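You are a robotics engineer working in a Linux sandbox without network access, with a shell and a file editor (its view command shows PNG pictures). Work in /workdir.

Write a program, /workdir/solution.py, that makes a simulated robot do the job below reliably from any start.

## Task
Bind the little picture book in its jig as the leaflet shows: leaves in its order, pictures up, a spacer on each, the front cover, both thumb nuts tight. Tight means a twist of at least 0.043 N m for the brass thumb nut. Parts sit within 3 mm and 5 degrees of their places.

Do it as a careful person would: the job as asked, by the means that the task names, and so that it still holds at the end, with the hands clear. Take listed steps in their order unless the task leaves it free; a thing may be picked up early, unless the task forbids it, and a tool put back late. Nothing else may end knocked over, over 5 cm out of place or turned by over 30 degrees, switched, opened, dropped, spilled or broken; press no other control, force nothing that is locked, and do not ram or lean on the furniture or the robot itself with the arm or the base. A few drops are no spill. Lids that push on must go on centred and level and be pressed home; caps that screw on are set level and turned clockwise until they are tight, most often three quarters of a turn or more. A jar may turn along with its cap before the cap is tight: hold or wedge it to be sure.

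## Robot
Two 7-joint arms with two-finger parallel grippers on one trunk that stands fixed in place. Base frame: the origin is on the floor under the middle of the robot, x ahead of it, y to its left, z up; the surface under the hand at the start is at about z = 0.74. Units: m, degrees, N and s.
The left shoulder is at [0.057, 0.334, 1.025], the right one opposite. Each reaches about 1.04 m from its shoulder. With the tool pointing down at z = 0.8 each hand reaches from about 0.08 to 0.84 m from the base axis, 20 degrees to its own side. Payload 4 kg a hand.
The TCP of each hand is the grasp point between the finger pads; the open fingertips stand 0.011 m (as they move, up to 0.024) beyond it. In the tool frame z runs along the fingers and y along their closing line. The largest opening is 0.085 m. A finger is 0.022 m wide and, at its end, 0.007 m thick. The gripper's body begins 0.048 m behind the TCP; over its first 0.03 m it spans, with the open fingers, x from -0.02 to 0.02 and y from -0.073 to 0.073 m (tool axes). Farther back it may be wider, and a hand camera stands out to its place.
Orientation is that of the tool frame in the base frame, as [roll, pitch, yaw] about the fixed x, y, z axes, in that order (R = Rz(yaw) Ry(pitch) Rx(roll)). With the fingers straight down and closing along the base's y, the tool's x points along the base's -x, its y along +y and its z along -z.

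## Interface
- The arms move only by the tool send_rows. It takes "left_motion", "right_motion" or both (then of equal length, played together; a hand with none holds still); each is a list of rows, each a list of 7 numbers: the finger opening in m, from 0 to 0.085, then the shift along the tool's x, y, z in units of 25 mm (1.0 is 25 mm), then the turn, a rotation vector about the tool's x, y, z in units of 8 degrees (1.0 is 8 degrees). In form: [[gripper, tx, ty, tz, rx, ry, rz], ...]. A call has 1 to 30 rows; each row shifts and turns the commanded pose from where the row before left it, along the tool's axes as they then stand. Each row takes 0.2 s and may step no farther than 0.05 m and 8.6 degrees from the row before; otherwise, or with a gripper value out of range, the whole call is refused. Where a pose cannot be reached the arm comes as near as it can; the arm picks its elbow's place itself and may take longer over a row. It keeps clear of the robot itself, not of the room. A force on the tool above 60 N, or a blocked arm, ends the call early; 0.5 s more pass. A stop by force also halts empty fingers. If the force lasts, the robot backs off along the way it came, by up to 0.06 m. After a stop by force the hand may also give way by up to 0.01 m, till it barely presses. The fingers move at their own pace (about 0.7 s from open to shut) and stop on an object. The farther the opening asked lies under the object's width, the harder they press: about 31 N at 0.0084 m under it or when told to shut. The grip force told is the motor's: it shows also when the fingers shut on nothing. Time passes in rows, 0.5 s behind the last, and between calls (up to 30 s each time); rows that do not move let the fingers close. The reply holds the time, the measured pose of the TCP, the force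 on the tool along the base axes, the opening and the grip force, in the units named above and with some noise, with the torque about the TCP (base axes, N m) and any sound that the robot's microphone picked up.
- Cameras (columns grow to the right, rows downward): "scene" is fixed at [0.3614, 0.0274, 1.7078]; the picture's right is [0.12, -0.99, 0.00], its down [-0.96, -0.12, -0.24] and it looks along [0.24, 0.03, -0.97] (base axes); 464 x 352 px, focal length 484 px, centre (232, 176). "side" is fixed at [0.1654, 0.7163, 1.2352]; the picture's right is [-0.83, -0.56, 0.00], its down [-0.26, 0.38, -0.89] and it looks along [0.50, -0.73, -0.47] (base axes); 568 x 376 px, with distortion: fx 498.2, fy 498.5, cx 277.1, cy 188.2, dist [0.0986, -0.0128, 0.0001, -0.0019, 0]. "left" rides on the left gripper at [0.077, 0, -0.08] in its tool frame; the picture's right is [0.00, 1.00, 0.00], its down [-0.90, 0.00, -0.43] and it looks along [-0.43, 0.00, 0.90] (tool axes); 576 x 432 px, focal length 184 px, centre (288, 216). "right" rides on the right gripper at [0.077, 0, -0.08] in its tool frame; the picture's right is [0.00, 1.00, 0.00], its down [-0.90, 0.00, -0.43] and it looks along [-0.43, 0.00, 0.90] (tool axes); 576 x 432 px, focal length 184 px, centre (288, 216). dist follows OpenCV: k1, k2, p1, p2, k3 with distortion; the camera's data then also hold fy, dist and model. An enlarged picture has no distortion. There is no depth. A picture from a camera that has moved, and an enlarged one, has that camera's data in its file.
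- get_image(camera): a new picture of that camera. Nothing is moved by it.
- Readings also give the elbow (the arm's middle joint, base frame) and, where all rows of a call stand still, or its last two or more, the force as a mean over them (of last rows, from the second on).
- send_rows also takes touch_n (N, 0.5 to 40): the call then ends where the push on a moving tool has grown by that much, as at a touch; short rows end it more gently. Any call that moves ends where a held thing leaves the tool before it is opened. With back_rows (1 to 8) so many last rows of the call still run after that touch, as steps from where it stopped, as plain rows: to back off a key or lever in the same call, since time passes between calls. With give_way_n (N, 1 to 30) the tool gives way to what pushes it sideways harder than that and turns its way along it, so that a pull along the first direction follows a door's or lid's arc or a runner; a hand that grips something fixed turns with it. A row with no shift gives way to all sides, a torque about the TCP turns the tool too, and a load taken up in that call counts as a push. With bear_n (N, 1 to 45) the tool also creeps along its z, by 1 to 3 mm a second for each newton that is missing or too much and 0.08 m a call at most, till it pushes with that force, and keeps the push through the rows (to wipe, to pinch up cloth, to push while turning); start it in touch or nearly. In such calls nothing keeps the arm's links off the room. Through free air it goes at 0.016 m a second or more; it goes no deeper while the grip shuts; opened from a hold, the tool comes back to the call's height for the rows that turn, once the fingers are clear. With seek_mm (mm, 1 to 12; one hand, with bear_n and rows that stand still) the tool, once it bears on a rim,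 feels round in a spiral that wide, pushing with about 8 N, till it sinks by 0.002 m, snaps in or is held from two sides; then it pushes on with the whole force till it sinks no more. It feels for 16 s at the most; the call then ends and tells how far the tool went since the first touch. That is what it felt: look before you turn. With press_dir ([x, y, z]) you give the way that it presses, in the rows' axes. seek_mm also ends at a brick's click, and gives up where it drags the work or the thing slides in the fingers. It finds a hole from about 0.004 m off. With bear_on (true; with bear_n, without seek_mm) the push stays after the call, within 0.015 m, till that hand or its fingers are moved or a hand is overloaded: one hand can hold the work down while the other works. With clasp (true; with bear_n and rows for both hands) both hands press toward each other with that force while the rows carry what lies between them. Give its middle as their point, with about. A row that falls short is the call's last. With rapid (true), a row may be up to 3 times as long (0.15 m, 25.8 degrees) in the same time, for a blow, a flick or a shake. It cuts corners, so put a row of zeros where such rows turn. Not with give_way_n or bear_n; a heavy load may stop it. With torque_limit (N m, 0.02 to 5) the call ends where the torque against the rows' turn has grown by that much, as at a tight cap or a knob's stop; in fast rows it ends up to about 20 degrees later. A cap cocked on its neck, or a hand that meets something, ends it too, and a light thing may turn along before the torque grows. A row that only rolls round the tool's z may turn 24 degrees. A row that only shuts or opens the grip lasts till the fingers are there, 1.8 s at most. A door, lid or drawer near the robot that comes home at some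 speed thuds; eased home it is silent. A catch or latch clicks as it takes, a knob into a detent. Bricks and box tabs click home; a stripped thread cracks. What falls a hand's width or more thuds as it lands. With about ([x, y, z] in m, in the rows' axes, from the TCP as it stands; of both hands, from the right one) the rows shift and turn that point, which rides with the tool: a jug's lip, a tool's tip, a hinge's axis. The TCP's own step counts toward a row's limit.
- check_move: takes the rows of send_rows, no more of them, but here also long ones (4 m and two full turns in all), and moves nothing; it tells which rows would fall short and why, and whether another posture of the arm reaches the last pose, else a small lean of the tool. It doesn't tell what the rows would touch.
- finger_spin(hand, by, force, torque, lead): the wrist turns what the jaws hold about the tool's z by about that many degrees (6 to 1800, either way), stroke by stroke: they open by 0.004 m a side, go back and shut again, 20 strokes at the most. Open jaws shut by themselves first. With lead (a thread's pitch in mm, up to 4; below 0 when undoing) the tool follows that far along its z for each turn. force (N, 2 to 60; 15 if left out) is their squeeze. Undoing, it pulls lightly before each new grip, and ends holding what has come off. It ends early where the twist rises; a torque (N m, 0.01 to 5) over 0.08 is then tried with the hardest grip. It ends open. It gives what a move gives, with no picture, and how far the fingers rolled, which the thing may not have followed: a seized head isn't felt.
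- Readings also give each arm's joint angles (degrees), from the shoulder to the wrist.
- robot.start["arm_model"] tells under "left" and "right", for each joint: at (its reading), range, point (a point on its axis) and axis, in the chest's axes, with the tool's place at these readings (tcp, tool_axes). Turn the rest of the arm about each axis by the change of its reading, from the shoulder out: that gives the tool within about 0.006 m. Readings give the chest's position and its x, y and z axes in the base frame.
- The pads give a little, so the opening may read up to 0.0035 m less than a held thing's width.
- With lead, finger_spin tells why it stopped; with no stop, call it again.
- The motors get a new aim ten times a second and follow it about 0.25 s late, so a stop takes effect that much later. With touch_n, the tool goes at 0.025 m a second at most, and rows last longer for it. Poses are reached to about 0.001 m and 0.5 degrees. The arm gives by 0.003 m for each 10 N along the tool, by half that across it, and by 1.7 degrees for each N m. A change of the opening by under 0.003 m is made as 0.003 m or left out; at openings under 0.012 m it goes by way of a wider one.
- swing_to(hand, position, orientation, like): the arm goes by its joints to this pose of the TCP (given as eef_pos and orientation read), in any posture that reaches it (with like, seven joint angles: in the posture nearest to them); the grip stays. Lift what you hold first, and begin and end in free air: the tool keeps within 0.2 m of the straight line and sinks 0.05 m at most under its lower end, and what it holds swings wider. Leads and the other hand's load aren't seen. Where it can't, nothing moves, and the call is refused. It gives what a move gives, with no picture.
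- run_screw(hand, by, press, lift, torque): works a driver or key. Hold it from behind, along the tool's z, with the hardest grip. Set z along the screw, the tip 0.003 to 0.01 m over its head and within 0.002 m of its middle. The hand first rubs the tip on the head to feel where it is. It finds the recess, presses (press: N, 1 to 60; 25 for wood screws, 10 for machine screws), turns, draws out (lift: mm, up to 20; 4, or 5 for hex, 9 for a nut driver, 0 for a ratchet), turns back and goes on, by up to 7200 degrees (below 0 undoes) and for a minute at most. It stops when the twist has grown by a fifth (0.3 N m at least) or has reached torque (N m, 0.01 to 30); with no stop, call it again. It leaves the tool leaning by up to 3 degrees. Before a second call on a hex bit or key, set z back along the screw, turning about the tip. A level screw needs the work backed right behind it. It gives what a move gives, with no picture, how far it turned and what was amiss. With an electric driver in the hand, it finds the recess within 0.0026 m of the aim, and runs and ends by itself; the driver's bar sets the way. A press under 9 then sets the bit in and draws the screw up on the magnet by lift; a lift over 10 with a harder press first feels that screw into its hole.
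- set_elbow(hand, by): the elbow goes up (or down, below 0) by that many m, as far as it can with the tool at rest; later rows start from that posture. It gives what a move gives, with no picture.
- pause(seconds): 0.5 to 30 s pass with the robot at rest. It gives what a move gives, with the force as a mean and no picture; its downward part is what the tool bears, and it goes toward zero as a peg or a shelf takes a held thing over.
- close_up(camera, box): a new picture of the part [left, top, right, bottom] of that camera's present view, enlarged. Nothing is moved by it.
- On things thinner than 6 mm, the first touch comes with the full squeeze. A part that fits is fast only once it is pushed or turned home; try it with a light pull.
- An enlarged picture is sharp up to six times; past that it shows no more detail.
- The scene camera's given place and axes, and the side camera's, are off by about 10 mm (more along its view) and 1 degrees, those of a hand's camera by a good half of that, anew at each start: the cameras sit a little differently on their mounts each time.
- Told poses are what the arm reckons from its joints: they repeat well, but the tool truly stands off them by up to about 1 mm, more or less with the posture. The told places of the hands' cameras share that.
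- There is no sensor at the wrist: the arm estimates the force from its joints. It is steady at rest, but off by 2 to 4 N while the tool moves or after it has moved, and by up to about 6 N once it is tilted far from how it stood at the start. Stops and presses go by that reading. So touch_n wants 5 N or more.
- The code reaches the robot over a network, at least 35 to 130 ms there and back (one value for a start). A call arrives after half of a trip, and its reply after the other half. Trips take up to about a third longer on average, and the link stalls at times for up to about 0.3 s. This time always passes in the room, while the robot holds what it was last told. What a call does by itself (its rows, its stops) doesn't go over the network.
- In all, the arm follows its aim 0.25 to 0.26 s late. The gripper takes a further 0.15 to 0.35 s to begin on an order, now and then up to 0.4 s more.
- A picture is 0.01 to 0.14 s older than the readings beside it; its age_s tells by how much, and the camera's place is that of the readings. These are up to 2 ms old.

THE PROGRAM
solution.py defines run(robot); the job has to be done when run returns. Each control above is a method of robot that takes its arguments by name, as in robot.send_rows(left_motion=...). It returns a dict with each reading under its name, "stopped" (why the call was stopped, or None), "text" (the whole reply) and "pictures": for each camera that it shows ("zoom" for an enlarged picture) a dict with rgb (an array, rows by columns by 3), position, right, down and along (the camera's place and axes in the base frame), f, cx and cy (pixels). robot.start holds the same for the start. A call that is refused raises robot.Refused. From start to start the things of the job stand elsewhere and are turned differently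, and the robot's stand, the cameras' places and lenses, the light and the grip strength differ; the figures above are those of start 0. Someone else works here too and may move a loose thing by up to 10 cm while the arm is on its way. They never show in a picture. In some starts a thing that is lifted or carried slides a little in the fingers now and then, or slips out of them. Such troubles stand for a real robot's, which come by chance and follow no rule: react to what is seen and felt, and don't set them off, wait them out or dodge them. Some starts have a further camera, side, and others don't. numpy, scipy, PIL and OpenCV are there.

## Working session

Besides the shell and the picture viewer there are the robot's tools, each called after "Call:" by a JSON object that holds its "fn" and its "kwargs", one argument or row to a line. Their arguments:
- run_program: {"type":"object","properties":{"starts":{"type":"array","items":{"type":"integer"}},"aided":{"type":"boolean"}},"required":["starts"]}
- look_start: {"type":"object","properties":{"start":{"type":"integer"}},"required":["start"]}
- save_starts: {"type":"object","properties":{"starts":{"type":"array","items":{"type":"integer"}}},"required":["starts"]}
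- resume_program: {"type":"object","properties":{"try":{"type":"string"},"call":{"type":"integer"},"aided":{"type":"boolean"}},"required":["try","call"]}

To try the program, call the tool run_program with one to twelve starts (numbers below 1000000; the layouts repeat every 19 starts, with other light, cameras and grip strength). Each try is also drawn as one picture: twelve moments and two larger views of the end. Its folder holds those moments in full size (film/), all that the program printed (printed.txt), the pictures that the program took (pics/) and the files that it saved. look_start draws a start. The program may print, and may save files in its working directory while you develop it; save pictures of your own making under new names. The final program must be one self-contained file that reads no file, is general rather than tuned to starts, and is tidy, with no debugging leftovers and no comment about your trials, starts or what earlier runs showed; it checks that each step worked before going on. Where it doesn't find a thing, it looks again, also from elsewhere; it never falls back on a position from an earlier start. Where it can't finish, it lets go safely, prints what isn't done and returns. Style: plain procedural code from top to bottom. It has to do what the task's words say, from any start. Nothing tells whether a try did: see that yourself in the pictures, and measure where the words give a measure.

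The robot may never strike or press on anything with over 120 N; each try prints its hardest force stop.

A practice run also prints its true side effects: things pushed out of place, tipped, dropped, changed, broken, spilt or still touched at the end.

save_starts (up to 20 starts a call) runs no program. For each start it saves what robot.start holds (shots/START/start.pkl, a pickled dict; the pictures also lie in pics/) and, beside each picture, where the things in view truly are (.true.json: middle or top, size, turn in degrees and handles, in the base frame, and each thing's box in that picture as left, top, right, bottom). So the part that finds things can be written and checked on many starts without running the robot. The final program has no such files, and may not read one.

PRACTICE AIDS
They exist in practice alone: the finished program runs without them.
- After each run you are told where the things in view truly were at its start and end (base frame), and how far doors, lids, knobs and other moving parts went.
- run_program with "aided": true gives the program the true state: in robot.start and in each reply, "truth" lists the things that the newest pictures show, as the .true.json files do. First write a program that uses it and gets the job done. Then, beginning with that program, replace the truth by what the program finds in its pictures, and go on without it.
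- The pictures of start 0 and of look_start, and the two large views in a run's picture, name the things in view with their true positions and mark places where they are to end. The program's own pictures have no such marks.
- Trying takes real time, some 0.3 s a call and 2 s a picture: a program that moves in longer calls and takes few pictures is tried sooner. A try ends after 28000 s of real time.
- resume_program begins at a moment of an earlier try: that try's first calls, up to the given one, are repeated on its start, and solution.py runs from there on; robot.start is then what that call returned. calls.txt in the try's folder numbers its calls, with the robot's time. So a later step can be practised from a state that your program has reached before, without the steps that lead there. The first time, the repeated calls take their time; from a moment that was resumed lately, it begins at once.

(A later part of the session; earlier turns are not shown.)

View /workdir/runs/049_start155/film.png

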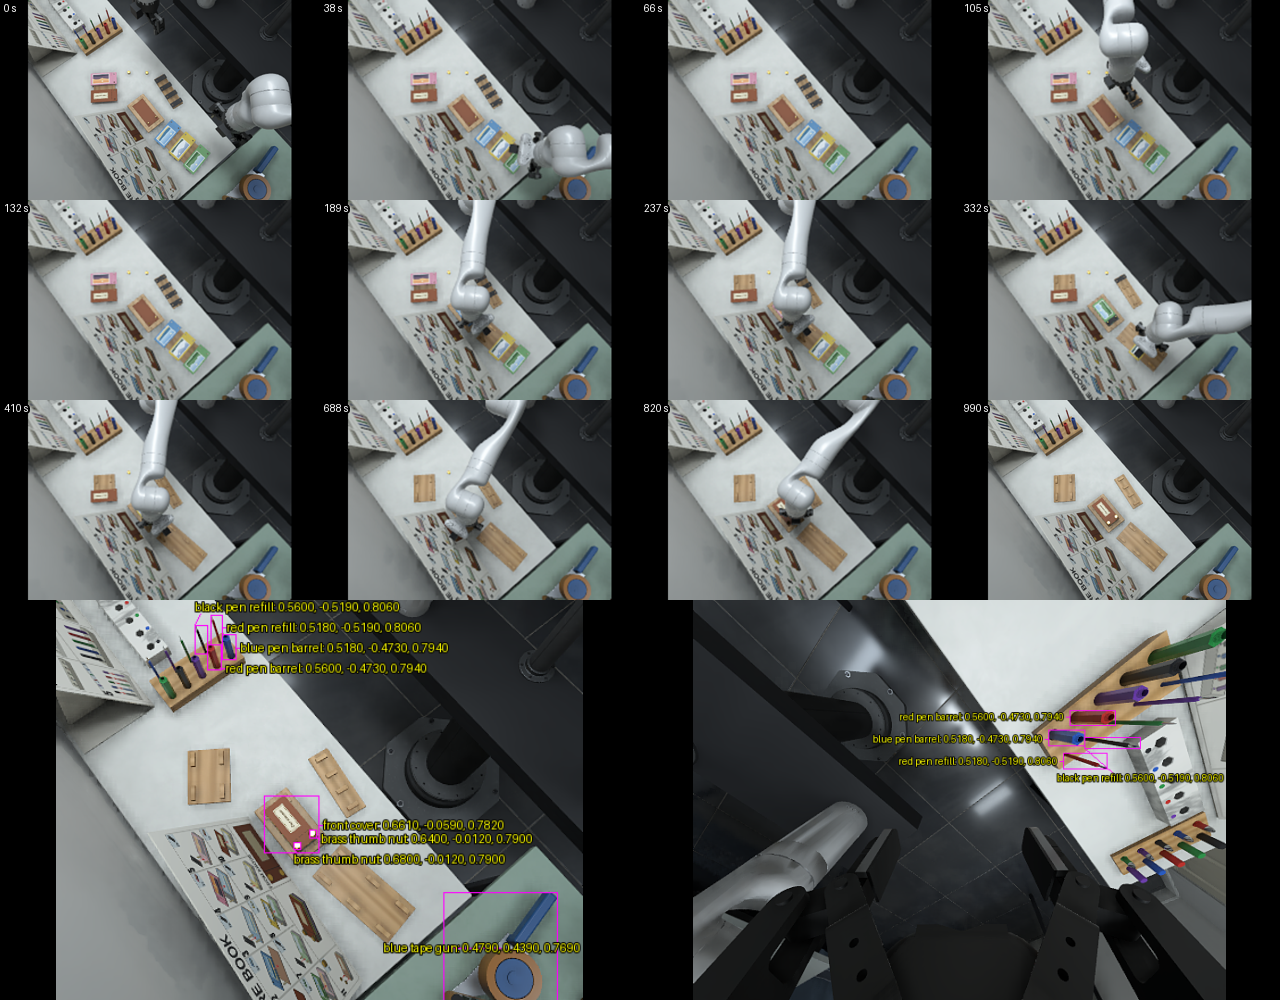

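Call:
{"fn": "run_program", "kwargs": {
  "starts": [163,164,165,166,168,181,186,200,205,182,183,184]
}}

```text
start 163: the program ran to its end; ended at 938 s after 496 calls; force stops 0; side effects: none; picture: runs/050_start163/film.png
truly, at the start (base frame, m): blue picture leaf middle [0.627, 0.176, 0.756], turned 1.0 degrees; card spacer middle [0.494, 0.114, 0.755], turned -88.0 degrees; pink picture leaf middle [0.627, -0.223, 0.756], turned -5.0 degrees; card spacer middle [0.495, 0.07, 0.755], turned -88.0 degrees; green picture leaf middle [0.625, 0.336, 0.756], turned 1.0 degrees; card spacer middle [0.497, 0.026, 0.755], turned -88.0 degrees; yellow picture leaf middle [0.626, 0.256, 0.756], turned 1.0 degrees; card spacer middle [0.498, -0.018, 0.755], turned -88.0 degrees; front cover middle [0.634, -0.144, 0.756], turned -5.0 degrees; brass thumb nut middle [0.574, 0.01, 0.746], turned 115.0 degrees; brass thumb nut middle [0.516, -0.113, 0.746], turned 90.0 degrees; short leaf rest middle [0.631, -0.184, 0.747], turned -95.0 degrees; blue pen barrel middle [0.518, -0.373, 0.794], turned -90.0 degrees; red pen barrel middle [0.56, -0.373, 0.794], turned -90.0 degrees; purple pen barrel middle [0.602, -0.373, 0.794], turned -90.0 degrees; long leaf rest middle [0.626, 0.256, 0.747], turned -89.0 degrees
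truly, at the end (base frame, m): blue picture leaf middle [0.662, 0.04, 0.764], turned -88.0 degrees; card spacer middle [0.66, 0.087, 0.774], turned -88.0 degrees; pink picture leaf middle [0.661, 0.04, 0.769], turned -89.0 degrees; card spacer middle [0.66, 0.086, 0.778], turned -88.0 degrees; green picture leaf middle [0.662, 0.04, 0.773], turned -88.0 degrees; card spacer middle [0.66, 0.087, 0.769], turned -89.0 degrees; yellow picture leaf middle [0.662, 0.04, 0.777], turned -88.0 degrees; card spacer middle [0.66, 0.087, 0.765], turned -88.0 degrees; front cover middle [0.662, 0.04, 0.782], turned -88.0 degrees; brass thumb nut middle [0.68, 0.087, 0.79], turned 159.0 degrees; brass thumb nut middle [0.64, 0.087, 0.79], turned 142.0 degrees; red pen refill middle [0.518, -0.419, 0.806], turned -90.0 degrees; blue pen barrel middle [0.518, -0.373, 0.794], turned -90.0 degrees; black pen refill middle [0.56, -0.419, 0.806], turned -90.0 degrees; red pen barrel middle [0.56, -0.373, 0.794], turned -90.0 degrees; blue tape gun middle [0.479, 0.539, 0.769], turned 10.0 degrees
#495 The book is bound and both thumb nuts are tight.

start 164: the program ran to its end; ended at 895 s after 492 calls; force stops 0; side effects: none; picture: runs/050_start164/film.png
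truly, at the start (base frame, m): blue picture leaf middle [0.646, 0.043, 0.756], turned 2.0 degrees; card spacer middle [0.528, 0.005, 0.755], turned -98.0 degrees; pink picture leaf middle [0.655, -0.33, 0.756], turned 0.0 degrees; card spacer middle [0.522, -0.039, 0.755], turned -98.0 degrees; green picture leaf middle [0.64, 0.203, 0.756], turned 2.0 degrees; card spacer middle [0.516, -0.083, 0.755], turned -98.0 degrees; yellow picture leaf middle [0.643, 0.123, 0.756], turned 2.0 degrees; card spacer middle [0.51, -0.126, 0.755], turned -98.0 degrees; front cover middle [0.655, -0.25, 0.756], turned 0.0 degrees; brass thumb nut middle [0.57, -0.183, 0.746], turned 96.0 degrees; brass thumb nut middle [0.481, -0.203, 0.746], turned -125.0 degrees; blue pen barrel middle [0.518, -0.523, 0.794], turned -90.0 degrees; red pen barrel middle [0.56, -0.523, 0.794], turned -90.0 degrees; purple pen barrel middle [0.602, -0.523, 0.794], turned -90.0 degrees; black pen barrel middle [0.644, -0.523, 0.794], turned -90.0 degrees; red pen refill middle [0.518, -0.569, 0.806], turned -90.0 degrees
truly, at the end (base frame, m): blue picture leaf middle [0.662, -0.11, 0.764], turned -89.0 degrees; card spacer middle [0.661, -0.063, 0.769], turned -89.0 degrees; pink picture leaf middle [0.661, -0.11, 0.769], turned -89.0 degrees; card spacer middle [0.66, -0.063, 0.765], turned -89.0 degrees; green picture leaf middle [0.662, -0.11, 0.773], turned -89.0 degrees; card spacer middle [0.66, -0.063, 0.774], turned -89.0 degrees; yellow picture leaf middle [0.661, -0.11, 0.777], turned -89.0 degrees; card spacer middle [0.661, -0.063, 0.778], turned -89.0 degrees; front cover middle [0.661, -0.11, 0.782], turned -89.0 degrees; brass thumb nut middle [0.681, -0.063, 0.79], turned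 150.0 degrees; brass thumb nut middle [0.641, -0.063, 0.79], turned -71.0 degrees; blue tape gun middle [0.479, 0.389, 0.769], turned 10.0 degrees; blue pen barrel middle [0.518, -0.523, 0.794], turned -90.0 degrees; red pen refill middle [0.518, -0.569, 0.806], turned -90.0 degrees; red pen barrel middle [0.56, -0.523, 0.794], turned -90.0 degrees; black pen refill middle [0.56, -0.569, 0.806], turned -90.0 degrees
truly, parts that move: brown carton right bottom flap turns from 90 (shut) to 0 (open) degrees: -0 at the start, -0 to -0 on the way, -0 at the end
#491 The book is bound and both thumb nuts are tight.

start 165: the program ran to its end; ended at 947 s after 529 calls; force stops 0; side effects: none; picture: runs/050_start165/film.png
truly, at the start (base frame, m): blue picture leaf middle [0.544, 0.184, 0.756], turned -2.0 degrees; card spacer middle [0.478, 0.117, 0.755], turned -89.0 degrees; pink picture leaf middle [0.592, -0.177, 0.756], turned -2.0 degrees; card spacer middle [0.478, 0.073, 0.755], turned -89.0 degrees; green picture leaf middle [0.55, 0.344, 0.756], turned -2.0 degrees; card spacer middle [0.479, 0.029, 0.755], turned -89.0 degrees; yellow picture leaf middle [0.547, 0.264, 0.756], turned -2.0 degrees; card spacer middle [0.48, -0.015, 0.755], turned -89.0 degrees; front cover middle [0.595, -0.097, 0.756], turned -2.0 degrees; brass thumb nut middle [0.471, -0.085, 0.746], turned 101.0 degrees; brass thumb nut middle [0.435, -0.102, 0.746], turned -16.0 degrees; short leaf rest middle [0.594, -0.137, 0.747], turned -92.0 degrees; back cover middle [0.61, 0.04, 0.775], turned -90.0 degrees; binding jig middle [0.61, 0.04, 0.751], turned -90.0 degrees; spacer rest middle [0.479, 0.051, 0.747], turned -89.0 degrees; red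 pen barrel middle [0.51, -0.373, 0.794], turned -90.0 degrees
truly, at the end (base frame, m): blue picture leaf middle [0.611, 0.041, 0.764], turned -90.0 degrees; card spacer middle [0.611, 0.088, 0.778], turned -89.0 degrees; pink picture leaf middle [0.611, 0.041, 0.769], turned -90.0 degrees; card spacer middle [0.611, 0.088, 0.774], turned -90.0 degrees; green picture leaf middle [0.611, 0.041, 0.773], turned -90.0 degrees; card spacer middle [0.61, 0.088, 0.769], turned -90.0 degrees; yellow picture leaf middle [0.611, 0.041, 0.777], turned -90.0 degrees; card spacer middle [0.611, 0.088, 0.765], turned -90.0 degrees; front cover middle [0.611, 0.041, 0.782], turned -89.0 degrees; brass thumb nut middle [0.59, 0.088, 0.79], turned 145.0 degrees; brass thumb nut middle [0.63, 0.088, 0.79], turned 29.0 degrees; red pen refill middle [0.468, -0.419, 0.806], turned -90.0 degrees; blue pen barrel middle [0.468, -0.373, 0.794], turned -90.0 degrees; black pen refill middle [0.51, -0.419, 0.806], turned -90.0 degrees; red pen barrel middle [0.51, -0.373, 0.794], turned -90.0 degrees; green pen refill middle [0.552, -0.419, 0.806], turned -90.0 degrees
#528 The book is bound and both thumb nuts are tight.

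start 166: the program ran to its end; ended at 2085 s after 1440 calls; force stops 0; side effects: none; picture: runs/050_start166/film.png
truly, at the start (base frame, m): blue picture leaf middle [0.517, 0.133, 0.756], turned 0.0 degrees; card spacer middle [0.491, 0.06, 0.755], turned -81.0 degrees; pink picture leaf middle [0.603, -0.227, 0.756], turned 13.0 degrees; card spacer middle [0.498, 0.017, 0.755], turned -81.0 degrees; green picture leaf middle [0.518, 0.293, 0.756], turned 0.0 degrees; card spacer middle [0.505, -0.027, 0.755], turned -81.0 degrees; yellow picture leaf middle [0.517, 0.213, 0.756], turned 0.0 degrees; card spacer middle [0.512, -0.07, 0.755], turned -81.0 degrees; front cover middle [0.585, -0.149, 0.756], turned 13.0 degrees; brass thumb nut middle [0.46, -0.163, 0.746], turned 86.0 degrees; brass thumb nut middle [0.501, -0.257, 0.746], turned -15.0 degrees; short leaf rest middle [0.594, -0.188, 0.747], turned -77.0 degrees; red pen barrel middle [0.51, -0.423, 0.794], turned -90.0 degrees; blue pen barrel middle [0.468, -0.423, 0.794], turned -90.0 degrees; purple pen barrel middle [0.552, -0.423, 0.794], turned -90.0 degrees; black pen barrel middle [0.594, -0.423, 0.794], turned -90.0 degrees
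truly, at the end (base frame, m): blue picture leaf middle [0.611, -0.01, 0.764], turned -88.0 degrees; card spacer middle [0.609, 0.037, 0.774], turned 91.0 degrees; pink picture leaf middle [0.61, -0.01, 0.769], turned -89.0 degrees; card spacer middle [0.609, 0.037, 0.778], turned -88.0 degrees; green picture leaf middle [0.61, -0.01, 0.773], turned -89.0 degrees; card spacer middle [0.61, 0.037, 0.769], turned -89.0 degrees; yellow picture leaf middle [0.61, -0.01, 0.777], turned -89.0 degrees; card spacer middle [0.609, 0.037, 0.765], turned -88.0 degrees; front cover middle [0.61, -0.01, 0.782], turned -89.0 degrees; brass thumb nut middle [0.629, 0.037, 0.79], turned 135.0 degrees; brass thumb nut middle [0.589, 0.037, 0.79], turned 40.0 degrees; blue pen barrel middle [0.468, -0.423, 0.794], turned -90.0 degrees; red pen refill middle [0.468, -0.469, 0.806], turned -90.0 degrees; red pen barrel middle [0.51, -0.423, 0.794], turned -90.0 degrees; black pen refill middle [0.51, -0.469, 0.806], turned -90.0 degrees; blue tape gun middle [0.429, 0.489, 0.769], turned 10.0 degrees
#133 Setback: the left hand was stopped: stopped in row 3 (left hand): the held thing left the tool; the commanded pose is now the meas
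#310 Setback: the left hand was stopped: stopped in row 5 (left hand): the held thing left the tool; the commanded pose is now the meas
#544 Setback: the fingers cannot get down beside the spacer
#584 Setback: the left hand was stopped: stopped in row 1 (left hand): the held thing left the tool; the commanded pose is now the meas
#756 Setback: the fingers cannot get down beside the spacer
#791 Setback: the fingers missed the spacer
#829 Setback: the left hand was stopped: stopped in row 2 (left hand): the held thing left the tool; the commanded pose is now the meas
#888 Setback: the fingers cannot get down beside the spacer
#924 Setback: the fingers missed the spacer
#986 Setback: the fingers cannot get down beside the spacer
#1021 Setback: the fingers missed the spacer
#1060 Setback: the left hand was stopped: stopped in row 3 (left hand): the held thing left the tool; the commanded pose is now the meas
#1093 Setback: the fingers missed the spacer
#1154 Setback: the fingers missed the spacer
#1439 The book is bound and both thumb nuts are tight.

start 168: the program ran to its end; ended at 961 s after 506 calls; force stops 0; side effects: none; picture: runs/050_start168/film.png
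truly, at the start (base frame, m): blue picture leaf middle [0.548, 0.125, 0.756], turned 1.0 degrees; card spacer middle [0.455, 0.055, 0.755], turned -73.0 degrees; pink picture leaf middle [0.599, -0.25, 0.756], turned -7.0 degrees; card spacer middle [0.467, 0.013, 0.755], turned -73.0 degrees; green picture leaf middle [0.546, 0.285, 0.756], turned 1.0 degrees; card spacer middle [0.48, -0.029, 0.755], turned -73.0 degrees; yellow picture leaf middle [0.547, 0.205, 0.756], turned 1.0 degrees; card spacer middle [0.493, -0.072, 0.755], turned -73.0 degrees; front cover middle [0.608, -0.17, 0.756], turned -7.0 degrees; brass thumb nut middle [0.522, -0.173, 0.746], turned 75.0 degrees; brass thumb nut middle [0.473, -0.234, 0.746], turned 110.0 degrees; blue pen barrel middle [0.468, -0.423, 0.794], turned -90.0 degrees; red pen barrel middle [0.51, -0.423, 0.794], turned -90.0 degrees; purple pen barrel middle [0.552, -0.423, 0.794], turned -90.0 degrees; short leaf rest middle [0.603, -0.21, 0.747], turned -97.0 degrees; black pen barrel middle [0.594, -0.423, 0.794], turned -90.0 degrees
truly, at the end (base frame, m): blue picture leaf middle [0.611, -0.01, 0.764], turned -89.0 degrees; card spacer middle [0.61, 0.037, 0.778], turned -89.0 degrees; pink picture leaf middle [0.611, -0.01, 0.769], turned -89.0 degrees; card spacer middle [0.611, 0.037, 0.774], turned -89.0 degrees; green picture leaf middle [0.611, -0.01, 0.773], turned -89.0 degrees; card spacer middle [0.61, 0.037, 0.765], turned -89.0 degrees; yellow picture leaf middle [0.611, -0.01, 0.777], turned -89.0 degrees; card spacer middle [0.61, 0.037, 0.769], turned -89.0 degrees; front cover middle [0.611, -0.01, 0.782], turned -89.0 degrees; brass thumb nut middle [0.59, 0.037, 0.79], turned 131.0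 degrees; brass thumb nut middle [0.63, 0.037, 0.79], turned 177.0 degrees; blue pen barrel middle [0.468, -0.423, 0.794], turned -90.0 degrees; red pen refill middle [0.468, -0.469, 0.806], turned -90.0 degrees; red pen barrel middle [0.51, -0.423, 0.794], turned -90.0 degrees; black pen refill middle [0.51, -0.469, 0.806], turned -90.0 degrees; blue tape gun middle [0.429, 0.489, 0.769], turned 10.0 degrees
#505 The book is bound and both thumb nuts are tight.

start 181: the program ran to its end; ended at 1081 s after 658 calls; force stops 0; side effects: none; picture: runs/050_start181/film.png
truly, at the start (base frame, m): blue picture leaf middle [0.7, 0.075, 0.756], turned 5.0 degrees; card spacer middle [0.583, 0.058, 0.755], turned -93.0 degrees; pink picture leaf middle [0.702, -0.286, 0.756], turned -2.0 degrees; card spacer middle [0.58, 0.014, 0.755], turned -93.0 degrees; green picture leaf middle [0.686, 0.234, 0.756], turned 5.0 degrees; card spacer middle [0.578, -0.03, 0.755], turned -93.0 degrees; yellow picture leaf middle [0.693, 0.155, 0.756], turned 5.0 degrees; card spacer middle [0.575, -0.074, 0.755], turned -93.0 degrees; front cover middle [0.705, -0.206, 0.756], turned -2.0 degrees; brass thumb nut middle [0.556, -0.116, 0.746], turned -55.0 degrees; brass thumb nut middle [0.572, -0.169, 0.746], turned 90.0 degrees; spacer rest middle [0.579, -0.008, 0.747], turned -93.0 degrees; back cover middle [0.71, -0.06, 0.775], turned -90.0 degrees; short leaf rest middle [0.703, -0.246, 0.747], turned -92.0 degrees; blue pen barrel middle [0.568, -0.473, 0.794], turned -90.0 degrees; binding jig middle [0.71, -0.06, 0.751], turned -90.0 degrees
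truly, at the end (base frame, m): blue picture leaf middle [0.71, -0.06, 0.764], turned -89.0 degrees; card spacer middle [0.709, -0.012, 0.778], turned -89.0 degrees; pink picture leaf middle [0.71, -0.059, 0.769], turned -89.0 degrees; card spacer middle [0.71, -0.013, 0.765], turned -89.0 degrees; green picture leaf middle [0.709, -0.06, 0.773], turned -90.0 degrees; card spacer middle [0.71, -0.013, 0.769], turned -89.0 degrees; yellow picture leaf middle [0.71, -0.06, 0.777], turned -89.0 degrees; card spacer middle [0.709, -0.013, 0.774], turned -89.0 degrees; front cover middle [0.71, -0.06, 0.782], turned -89.0 degrees; brass thumb nut middle [0.689, -0.013, 0.79], turned -5.0 degrees; brass thumb nut middle [0.729, -0.012, 0.79], turned 123.0 degrees; blue pen barrel middle [0.568, -0.473, 0.794], turned -90.0 degrees; blue tape gun middle [0.529, 0.439, 0.769], turned 10.0 degrees; red pen refill middle [0.568, -0.519, 0.806], turned -90.0 degrees; red pen barrel middle [0.61, -0.473, 0.794], turned -90.0 degrees; black pen refill middle [0.61, -0.519, 0.806], turned -90.0 degrees
#657 The book is bound and both thumb nuts are tight.

start 186: the program ran to its end; ended at 1302 s after 898 calls; force stops 0; side effects: none; picture: runs/050_start186/film.png
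truly, at the start (base frame, m): blue picture leaf middle [0.678, 0.085, 0.756], turned -11.0 degrees; card spacer middle [0.651, -0.002, 0.755], turned -88.0 degrees; pink picture leaf middle [0.754, -0.284, 0.756], turned 10.0 degrees; card spacer middle [0.653, -0.046, 0.755], turned -88.0 degrees; green picture leaf middle [0.71, 0.242, 0.756], turned -11.0 degrees; card spacer middle [0.654, -0.09, 0.755], turned -88.0 degrees; yellow picture leaf middle [0.694, 0.164, 0.756], turned -11.0 degrees; card spacer middle [0.656, -0.134, 0.755], turned -88.0 degrees; front cover middle [0.74, -0.205, 0.756], turned 10.0 degrees; brass thumb nut middle [0.592, -0.13, 0.746], turned -169.0 degrees; brass thumb nut middle [0.638, -0.241, 0.746], turned 115.0 degrees; blue pen barrel middle [0.618, -0.473, 0.794], turned -90.0 degrees; red pen barrel middle [0.66, -0.473, 0.794], turned -90.0 degrees; red pen refill middle [0.618, -0.519, 0.806], turned -90.0 degrees; purple pen barrel middle [0.702, -0.473, 0.794], turned -90.0 degrees; black pen refill middle [0.66, -0.519, 0.806], turned -90.0 degrees
truly, at the end (base frame, m): blue picture leaf middle [0.757, -0.063, 0.764], turned -89.0 degrees; card spacer middle [0.756, -0.015, 0.778], turned -90.0 degrees; pink picture leaf middle [0.757, -0.063, 0.769], turned -89.0 degrees; card spacer middle [0.756, -0.016, 0.769], turned -89.0 degrees; green picture leaf middle [0.757, -0.063, 0.773], turned -90.0 degrees; card spacer middle [0.756, -0.016, 0.765], turned -89.0 degrees; yellow picture leaf middle [0.757, -0.063, 0.777], turned -90.0 degrees; card spacer middle [0.757, -0.016, 0.774], turned -89.0 degrees; front cover middle [0.757, -0.063, 0.782], turned -89.0 degrees; brass thumb nut middle [0.737, -0.016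, 0.79], turned -139.0 degrees; brass thumb nut middle [0.777, -0.015, 0.79], turned -115.0 degrees; blue tape gun middle [0.579, 0.439, 0.769], turned 10.0 degrees; blue pen barrel middle [0.618, -0.473, 0.794], turned -90.0 degrees; red pen refill middle [0.618, -0.519, 0.806], turned -90.0 degrees; red pen barrel middle [0.66, -0.473, 0.794], turned -90.0 degrees; brown carton right bottom flap middle [0.46, 0.655, 0.744], turned to -0.0 degrees (shut 90.0, open 0.0)
truly, parts that move: brown carton right bottom flap turns from 90 (shut) to 0 (open) degrees: -0 at the start, -0 to -0 on the way, -0 at the end
#273 Setback: the left hand was stopped: stopped in row 2 (left hand): the held thing left the tool; the commanded pose is now the meas
#393 Setback: the fingers missed the thumb nut
#897 The book is bound and both thumb nuts are tight.

start 200: the program ran to its end; ended at 1038 s after 647 calls; force stops 0; side effects: none; picture: runs/050_start200/film.png
truly, at the start (base frame, m): blue picture leaf middle [0.7, 0.075, 0.756], turned 5.0 degrees; card spacer middle [0.583, 0.058, 0.755], turned -93.0 degrees; pink picture leaf middle [0.702, -0.286, 0.756], turned -2.0 degrees; card spacer middle [0.58, 0.014, 0.755], turned -93.0 degrees; green picture leaf middle [0.686, 0.235, 0.756], turned 5.0 degrees; card spacer middle [0.578, -0.03, 0.755], turned -93.0 degrees; yellow picture leaf middle [0.693, 0.155, 0.756], turned 5.0 degrees; card spacer middle [0.575, -0.074, 0.755], turned -93.0 degrees; front cover middle [0.705, -0.206, 0.756], turned -2.0 degrees; brass thumb nut middle [0.556, -0.116, 0.746], turned -55.0 degrees; brass thumb nut middle [0.572, -0.169, 0.746], turned 90.0 degrees; blue pen barrel middle [0.568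, -0.473, 0.794], turned -90.0 degrees; red pen barrel middle [0.61, -0.473, 0.794], turned -90.0 degrees; red pen refill middle [0.568, -0.519, 0.806], turned -90.0 degrees; purple pen barrel middle [0.652, -0.473, 0.794], turned -90.0 degrees; black pen refill middle [0.61, -0.519, 0.806], turned -90.0 degrees
truly, at the end (base frame, m): blue picture leaf middle [0.711, -0.06, 0.764], turned -89.0 degrees; card spacer middle [0.71, -0.013, 0.778], turned -89.0 degrees; pink picture leaf middle [0.711, -0.06, 0.769], turned -89.0 degrees; card spacer middle [0.71, -0.013, 0.774], turned -89.0 degrees; green picture leaf middle [0.712, -0.059, 0.773], turned -88.0 degrees; card spacer middle [0.71, -0.013, 0.765], turned -89.0 degrees; yellow picture leaf middle [0.711, -0.06, 0.777], turned -89.0 degrees; card spacer middle [0.711, -0.013, 0.769], turned -89.0 degrees; front cover middle [0.711, -0.06, 0.782], turned -88.0 degrees; brass thumb nut middle [0.69, -0.013, 0.79], turned -8.0 degrees; brass thumb nut middle [0.73, -0.012, 0.79], turned 122.0 degrees; blue pen barrel middle [0.568, -0.473, 0.794], turned -90.0 degrees; blue tape gun middle [0.529, 0.439, 0.769], turned 10.0 degrees; red pen refill middle [0.568, -0.519, 0.806], turned -90.0 degrees; red pen barrel middle [0.61, -0.473, 0.794], turned -90.0 degrees; black pen refill middle [0.61, -0.519, 0.806], turned -90.0 degrees
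#646 The book is bound and both thumb nuts are tight.

start 205: the program ran to its end; ended at 1223 s after 763 calls; force stops 0; side effects: none; picture: runs/050_start205/film.png
truly, at the start (base frame, m): blue picture leaf middle [0.678, 0.086, 0.756], turned -11.0 degrees; card spacer middle [0.651, -0.002, 0.755], turned -88.0 degrees; pink picture leaf middle [0.754, -0.283, 0.756], turned 10.0 degrees; card spacer middle [0.653, -0.046, 0.755], turned -88.0 degrees; green picture leaf middle [0.71, 0.243, 0.756], turned -11.0 degrees; card spacer middle [0.654, -0.09, 0.755], turned -88.0 degrees; yellow picture leaf middle [0.694, 0.164, 0.756], turned -11.0 degrees; card spacer middle [0.656, -0.134, 0.755], turned -88.0 degrees; front cover middle [0.74, -0.204, 0.756], turned 10.0 degrees; brass thumb nut middle [0.592, -0.13, 0.746], turned -169.0 degrees; brass thumb nut middle [0.638, -0.241, 0.746], turned 115.0 degrees; long leaf rest middle [0.694, 0.164, 0.747], turned -101.0 degrees; spacer rest middle [0.653, -0.068, 0.747], turned -88.0 degrees; blue tape gun middle [0.579, 0.439, 0.769], turned 10.0 degrees; blue pen barrel middle [0.618, -0.473, 0.794], turned -90.0 degrees; red pen barrel middle [0.66, -0.473, 0.794], turned -90.0 degrees
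truly, at the end (base frame, m): blue picture leaf middle [0.76, -0.061, 0.764], turned -89.0 degrees; card spacer middle [0.759, -0.014, 0.774], turned -89.0 degrees; pink picture leaf middle [0.761, -0.061, 0.769], turned -89.0 degrees; card spacer middle [0.759, -0.013, 0.778], turned -89.0 degrees; green picture leaf middle [0.76, -0.061, 0.773], turned -89.0 degrees; card spacer middle [0.759, -0.014, 0.765], turned -89.0 degrees; yellow picture leaf middle [0.76, -0.061, 0.777], turned -89.0 degrees; card spacer middle [0.759, -0.014, 0.769], turned -89.0 degrees; front cover middle [0.761, -0.061, 0.782], turned -88.0 degrees; brass thumb nut middle [0.739, -0.014, 0.79], turned -136.0 degrees; brass thumb nut middle [0.779, -0.014, 0.79], turned 180.0 degrees; blue pen barrel middle [0.618, -0.473, 0.794], turned -90.0 degrees; blue tape gun middle [0.579, 0.439, 0.769], turned 10.0 degrees; red pen refill middle [0.618, -0.519, 0.806], turned -90.0 degrees; red pen barrel middle [0.66, -0.473, 0.794], turned -90.0 degrees; brown carton right bottom flap middle [0.46, 0.655, 0.744], turned to -0.0 degrees (shut 90.0, open 0.0)
truly, parts that move: brown carton right bottom flap turns from 90 (shut) to 0 (open) degrees: -0 at the start, -0 to -0 on the way, -0 at the end
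#762 The book is bound and both thumb nuts are tight.

start 182: the program ran to its end; ended at 887 s after 495 calls; force stops 0; side effects: none; picture: runs/050_start182/film.png
truly, at the start (base frame, m): blue picture leaf middle [0.627, 0.176, 0.756], turned 1.0 degrees; card spacer middle [0.494, 0.114, 0.755], turned -88.0 degrees; pink picture leaf middle [0.627, -0.223, 0.756], turned -5.0 degrees; card spacer middle [0.495, 0.07, 0.755], turned -88.0 degrees; green picture leaf middle [0.625, 0.336, 0.756], turned 1.0 degrees; card spacer middle [0.497, 0.026, 0.755], turned -88.0 degrees; yellow picture leaf middle [0.626, 0.256, 0.756], turned 1.0 degrees; card spacer middle [0.498, -0.018, 0.755], turned -88.0 degrees; front cover middle [0.634, -0.144, 0.756], turned -5.0 degrees; brass thumb nut middle [0.574, 0.01, 0.746], turned 115.0 degrees; brass thumb nut middle [0.516, -0.113, 0.746], turned 90.0 degrees; long leaf rest middle [0.626, 0.256, 0.747], turned -89.0 degrees; spacer rest middle [0.496, 0.048, 0.747], turned -88.0 degrees; back cover middle [0.66, 0.04, 0.775], turned -90.0 degrees; binding jig middle [0.66, 0.04, 0.751], turned -90.0 degrees; blue pen barrel middle [0.518, -0.373, 0.794], turned -90.0 degrees
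truly, at the end (base frame, m): blue picture leaf middle [0.659, 0.039, 0.764], turned -91.0 degrees; card spacer middle [0.66, 0.086, 0.774], turned -91.0 degrees; pink picture leaf middle [0.659, 0.039, 0.769], turned -91.0 degrees; card spacer middle [0.66, 0.087, 0.778], turned -91.0 degrees; green picture leaf middle [0.659, 0.039, 0.773], turned -91.0 degrees; card spacer middle [0.661, 0.086, 0.769], turned -91.0 degrees; yellow picture leaf middle [0.659, 0.039, 0.777], turned -91.0 degrees; card spacer middle [0.66, 0.086, 0.765], turned -91.0 degrees; front cover middle [0.659, 0.04, 0.782], turned -91.0 degrees; brass thumb nut middle [0.68, 0.087, 0.79], turned 157.0 degrees; brass thumb nut middle [0.64, 0.087, 0.79], turned 134.0 degrees; red pen refill middle [0.518, -0.419, 0.806], turned -90.0 degrees; blue pen barrel middle [0.518, -0.373, 0.794], turned -90.0 degrees; black pen refill middle [0.56, -0.419, 0.806], turned -90.0 degrees; red pen barrel middle [0.56, -0.373, 0.794], turned -90.0 degrees; blue tape gun middle [0.479, 0.539, 0.769], turned 10.0 degrees
#494 The book is bound and both thumb nuts are tight.

start 183: the program ran to its end; ended at 918 s after 546 calls; force stops 0; side effects: none; picture: runs/050_start183/film.png
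truly, at the start (base frame, m): blue picture leaf middle [0.646, 0.043, 0.756], turned 2.0 degrees; card spacer middle [0.528, 0.004, 0.755], turned -98.0 degrees; pink picture leaf middle [0.655, -0.33, 0.756], turned 0.0 degrees; card spacer middle [0.522, -0.039, 0.755], turned -98.0 degrees; green picture leaf middle [0.64, 0.203, 0.756], turned 2.0 degrees; card spacer middle [0.516, -0.083, 0.755], turned -98.0 degrees; yellow picture leaf middle [0.643, 0.123, 0.756], turned 2.0 degrees; card spacer middle [0.51, -0.126, 0.755], turned -98.0 degrees; front cover middle [0.655, -0.25, 0.756], turned 0.0 degrees; brass thumb nut middle [0.57, -0.183, 0.746], turned 96.0 degrees; brass thumb nut middle [0.481, -0.203, 0.746], turned -125.0 degrees; short leaf rest middle [0.655, -0.29, 0.747], turned -90.0 degrees; red pen barrel middle [0.56, -0.523, 0.794], turned -90.0 degrees; blue pen barrel middle [0.518, -0.523, 0.794], turned -90.0 degrees; purple pen barrel middle [0.602, -0.523, 0.794], turned -90.0 degrees; long leaf rest middle [0.643, 0.123, 0.747], turned -88.0 degrees
truly, at the end (base frame, m): blue picture leaf middle [0.661, -0.109, 0.764], turned -90.0 degrees; card spacer middle [0.661, -0.062, 0.774], turned -90.0 degrees; pink picture leaf middle [0.66, -0.11, 0.769], turned -91.0 degrees; card spacer middle [0.661, -0.062, 0.765], turned -90.0 degrees; green picture leaf middle [0.661, -0.109, 0.773], turned -90.0 degrees; card spacer middle [0.66, -0.063, 0.769], turned -91.0 degrees; yellow picture leaf middle [0.661, -0.109, 0.777], turned -89.0 degrees; card spacer middle [0.661, -0.063, 0.778], turned -90.0 degrees; front cover middle [0.66, -0.11, 0.782], turned -90.0 degrees; brass thumb nut middle [0.68, -0.063, 0.79], turned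 149.0 degrees; brass thumb nut middle [0.64, -0.063, 0.79], turned -78.0 degrees; blue tape gun middle [0.479, 0.389, 0.769], turned 10.0 degrees; blue pen barrel middle [0.518, -0.523, 0.794], turned -90.0 degrees; red pen refill middle [0.518, -0.569, 0.806], turned -90.0 degrees; red pen barrel middle [0.56, -0.523, 0.794], turned -90.0 degrees; brown carton right bottom flap middle [0.36, 0.605, 0.744], turned to -0.0 degrees (shut 90.0, open 0.0)
truly, parts that move: brown carton right bottom flap turns from 90 (shut) to 0 (open) degrees: -0 at the start, -0 to -0 on the way, -0 at the end
#545 The book is bound and both thumb nuts are tight.

start 184: the program ran to its end; ended at 976 s after 540 calls; force stops 0; side effects: none; picture: runs/050_start184/film.png
truly, at the start (base frame, m): blue picture leaf middle [0.544, 0.184, 0.756], turned -2.0 degrees; card spacer middle [0.478, 0.117, 0.755], turned -89.0 degrees; pink picture leaf middle [0.592, -0.177, 0.756], turned -2.0 degrees; card spacer middle [0.479, 0.073, 0.755], turned -89.0 degrees; green picture leaf middle [0.55, 0.344, 0.756], turned -2.0 degrees; card spacer middle [0.479, 0.029, 0.755], turned -89.0 degrees; yellow picture leaf middle [0.547, 0.264, 0.756], turned -2.0 degrees; card spacer middle [0.48, -0.015, 0.755], turned -89.0 degrees; front cover middle [0.595, -0.097, 0.756], turned -2.0 degrees; brass thumb nut middle [0.471, -0.085, 0.746], turned 101.0 degrees; brass thumb nut middle [0.435, -0.102, 0.746], turned -16.0 degrees; long leaf rest middle [0.547, 0.264, 0.747], turned -92.0 degrees; spacer rest middle [0.479, 0.051, 0.747], turned -89.0 degrees; back cover middle [0.61, 0.04, 0.775], turned -90.0 degrees; short leaf rest middle [0.593, -0.137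, 0.747], turned -92.0 degrees; binding jig middle [0.61, 0.04, 0.751], turned -90.0 degrees
truly, at the end (base frame, m): blue picture leaf middle [0.612, 0.04, 0.764], turned -89.0 degrees; card spacer middle [0.61, 0.087, 0.778], turned -89.0 degrees; pink picture leaf middle [0.611, 0.04, 0.769], turned -90.0 degrees; card spacer middle [0.611, 0.087, 0.774], turned -89.0 degrees; green picture leaf middle [0.611, 0.04, 0.773], turned -89.0 degrees; card spacer middle [0.611, 0.087, 0.77], turned -90.0 degrees; yellow picture leaf middle [0.611, 0.04, 0.777], turned -89.0 degrees; card spacer middle [0.61, 0.087, 0.765], turned -89.0 degrees; front cover middle [0.611, 0.04, 0.782], turned -89.0 degrees; brass thumb nut middle [0.59, 0.087, 0.79], turned 143.0 degrees; brass thumb nut middle [0.63, 0.087, 0.79], turned 29.0 degrees; red pen refill middle [0.468, -0.419, 0.806], turned -90.0 degrees; blue pen barrel middle [0.468, -0.373, 0.794], turned -90.0 degrees; black pen refill middle [0.51, -0.419, 0.806], turned -90.0 degrees; red pen barrel middle [0.51, -0.373, 0.794], turned -90.0 degrees; green pen refill middle [0.552, -0.419, 0.806], turned -90.0 degrees
#134 Setback: the left hand was stopped: stopped in row 3 (left hand): the held thing left the tool; the commanded pose is now the meas
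#539 The book is bound and both thumb nuts are tight.
```

```bash
cd /workdir && awk '{split($2,a,"#"); n=a[2]+0; if(n>=300 && n<=1290) print}' runs/050_start166/log.txt | grep  "PRINT\|TAKE\|EXAMINED\|RELEASE\|STEP\|COAX\|SETTLE\|RESEAT\|SOUND" | sed "s/, 'axis.*//; s/: stopped in row.*//" | cut -c1-150; grep -c SOUND runs/050_*/log.txt | tr '\n' ' '
```

```text
 342.6 #301 TAKE pick_flat spacer left (497.5 17.1 753.5|-0.0 0.4 99.2) grip (-0.0 -0.0 17.3|180.0 0.0 180.0) w 56.0
 353.7 #310 PRINT Setback: the left hand was stopped
 493.4 #540 TAKE pick_flat spacer left (490.4 60.2 753.4|0.0 0.5 99.1) grip (-0.0 -0.0 17.3|180.0 0.0 180.0) w 56.0
 498.1 #544 PRINT Setback: the fingers cannot get down beside the spacer
 534.7 #574 EXAMINED spacer ('(490.3 60.0 753.7|0.1 0.0 99.2)'
 539.7 #576 TAKE fetch_home spacer left (490.3 60.0 753.7|0.1 0.0 99.2) grip (0.0 7.0 21.9|180.0 0.0 -90.0) w 21.0
 547.6 #584 PRINT Setback: the left hand was stopped
 585.6 #613 EXAMINED spacer ('(492.8 37.3 745.9|-0.1 0.5 97.0)'
 589.5 #615 TAKE fetch_home spacer left (492.8 37.3 745.9|-0.1 0.5 97.0) grip (5.2 0.0 15.8|180.0 -15.0 180.0) w 56.0
 600.5 #625 RELEASE spacer (489.3 60.8 753.7|0.0 0.2 99.6) slant 0
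 626.4 #641 TAKE pick_flat spacer left (489.3 61.3 753.4|0.0 0.5 99.7) grip (-0.0 -0.0 17.3|180.0 0.0 180.0) w 56.0
 645.6 #660 RELEASE spacer (608.8 37.8 776.5|-0.0 -0.2 90.0) slant 0
 648.3 #664 STEP yellow 13.5
 652.4 #667 TAKE pick_flat yellow left (470.0 213.6 754.1|0.0 0.1 179.5) grip (-24.0 -0.0 17.3|180.0 0.0 180.0) w 56.0
 675.8 #691 RELEASE yellow (609.9 36.7 778.9|-0.0 0.0 89.9) slant 0
 678.5 #695 STEP spacer 15.5
 727.4 #724 EXAMINED spacer ('(532.2 63.1 740.3|0.1 -1.3 -1.4)'
 733.7 #726 TAKE fetch_home spacer left (532.2 63.1 740.3|0.1 -1.3 -1.4) grip (9.9 -0.0 17.5|180.0 0.0 180.0) w 56.0
 749.4 #736 RELEASE spacer (533.2 62.0 744.8|0.2 0.2 178.3) slant 0
 775.3 #752 TAKE pick_flat spacer left (532.5 62.1 739.6|0.0 0.3 178.2) grip (-0.0 -0.0 17.3|180.0 0.0 180.0) w 56.0
 779.9 #756 PRINT Setback: the fingers cannot get down beside the spacer
 817.6 #785 EXAMINED spacer ('(532.6 62.1 740.4|0.1 -2.0 -1.7)'
 823.8 #787 TAKE fetch_home spacer left (532.6 62.1 740.4|0.1 -2.0 -1.7) grip (9.8 -0.0 17.5|180.0 0.0 180.0) w 56.0
 829.1 #791 PRINT Setback: the fingers missed the spacer
 867.3 #820 EXAMINED spacer ('(533.1 64.6 740.3|-0.0 -1.6 -1.6)'
 870.8 #822 TAKE fetch_home spacer left (533.1 64.6 740.3|-0.0 -1.6 -1.6) grip (6.7 0.0 19.8|180.0 20.0 0.0) w 56.0
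 878.3 #829 PRINT Setback: the left hand was stopped
 914.9 #856 EXAMINED spacer ('(529.3 70.0 740.8|-0.1 -4.0 7.8)'
 918.9 #858 TAKE fetch_home spacer left (529.3 70.0 740.8|-0.1 -4.0 7.8) grip (-1.7 0.0 19.6|180.0 25.0 0.0) w 56.0
 934.5 #868 RELEASE spacer (532.1 63.1 739.5|0.0 0.1 178.5) slant 0
 962.9 #884 TAKE pick_flat spacer left (531.2 63.0 739.5|0.1 0.3 178.3) grip (-0.0 -0.0 17.3|180.0 0.0 180.0) w 56.0
 967.5 #888 PRINT Setback: the fingers cannot get down beside the spacer
1007.4 #918 EXAMINED spacer ('(531.2 62.7 740.1|-0.1 0.1 -1.6)'
1010.7 #920 TAKE fetch_home spacer left (531.2 62.7 740.1|-0.1 0.1 -1.6) grip (8.3 0.0 18.4|180.0 -5.0 0.0) w 56.0
1015.9 #924 PRINT Setback: the fingers missed the spacer
1055.0 #953 EXAMINED spacer ('(531.8 64.6 740.2|-0.1 -0.6 -1.2)'
1061.0 #955 TAKE fetch_home spacer left (531.8 64.6 740.2|-0.1 -0.6 -1.2) grip (10.0 0.0 17.5|180.0 0.0 180.0) w 56.0
1076.7 #965 RELEASE spacer (531.5 62.7 744.9|-0.1 0.0 178.6) slant 0
1104.9 #982 TAKE pick_flat spacer left (531.7 63.0 739.6|0.1 0.3 178.5) grip (-0.0 -0.0 17.3|180.0 0.0 180.0) w 56.0
1109.6 #986 PRINT Setback: the fingers cannot get down beside the spacer
1145.9 #1015 EXAMINED spacer ('(531.3 62.7 740.5|-0.2 -2.0 -1.5)'
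1152.2 #1017 TAKE fetch_home spacer left (531.3 62.7 740.5|-0.2 -2.0 -1.5) grip (9.8 0.0 17.5|180.0 0.0 180.0) w 56.0
1157.4 #1021 PRINT Setback: the fingers missed the spacer
1195.1 #1050 EXAMINED spacer ('(532.0 59.9 740.5|-0.0 2.0 177.8)'
1198.6 #1052 TAKE fetch_home spacer left (532.0 59.9 740.5|-0.0 2.0 177.8) grip (-6.7 0.0 19.3|180.0 20.0 180.0) w 56.0
1207.4 #1060 PRINT Setback: the left hand was stopped
1243.5 #1087 EXAMINED spacer ('(525.5 53.0 743.9|5.0 -6.6 165.3)'
1248.7 #1089 TAKE fetch_home spacer left (525.5 53.0 743.9|5.0 -6.6 165.3) grip (-0.2 15.7 21.9|180.0 -5.0 -90.0) w 21.0
1253.4 #1093 PRINT Setback: the fingers missed the spacer
1290.5 #1122 EXAMINED spacer ('(527.9 52.9 744.2|5.2 -8.8 167.1)'
1301.4 #1126 TAKE fetch_home spacer right (527.9 52.9 744.2|5.2 -8.8 167.1) grip (-0.3 19.1 23.2|180.0 -30.0 -90.0) w 21.0
1313.9 #1136 RELEASE spacer (532.1 63.1 745.3|10.0 0.4 178.2) slant 10
1332.5 #1149 TAKE pick_flat spacer left (533.5 61.2 739.5|0.0 0.4 178.9) grip (-0.0 -0.0 17.3|180.0 0.0 180.0) w 56.0
1338.8 #1154 PRINT Setback: the fingers missed the spacer
1378.5 #1184 EXAMINED spacer ('(534.0 62.8 740.4|-0.2 -0.1 -0.8)'
1384.5 #1186 TAKE fetch_home spacer left (534.0 62.8 740.4|-0.2 -0.1 -0.8) grip (10.0 0.0 17.5|180.0 0.0 180.0) w 56.0
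1400.0 #1196 RELEASE spacer (533.3 63.0 745.0|0.2 0.2 178.7) slant 0
1426.7 #1212 TAKE pick_flat spacer left (531.7 62.9 739.7|0.0 0.3 178.2) grip (-0.0 -0.0 17.3|180.0 0.0 180.0) w 56.0
1448.6 #1233 RELEASE spacer (609.5 37.2 778.7|0.0 0.4 89.9) slant 0
1452.3 #1237 STEP cover 18.0
1462.4 #1242 TAKE pick_flat cover right (538.8 -159.2 754.0|-0.2 -0.0 -166.8) grip (-24.0 -0.0 17.3|180.0 0.0 180.0) w 56.0
1477.6 #1257 RELEASE cover (609.4 37.6 781.2|-0.6 -0.4 90.1) slant 1
1480.7 #1261 STEP -20.0
1490.5 #1270 TAKE pick_nut nut right (459.8 -162.2 740.1|0.0 -0.0 -0.0) grip (-0.0 0.0 26.9|180.0 0.0 45.0) w 13.6
runs/050_start163/log.txt:0 runs/050_start164/log.txt:0 runs/050_start165/log.txt:0 runs/050_start166/log.txt:0 runs/050_start168/log.txt:0 runs/050_start181/log.txt:0 runs/050_start182/log.txt:0 runs/050_start183/log.txt:0 runs/050_start184/log.txt:0 runs/050_start186/log.txt:0 runs/050_start200/log.txt:0 runs/050_start205/log.txt:0 
```

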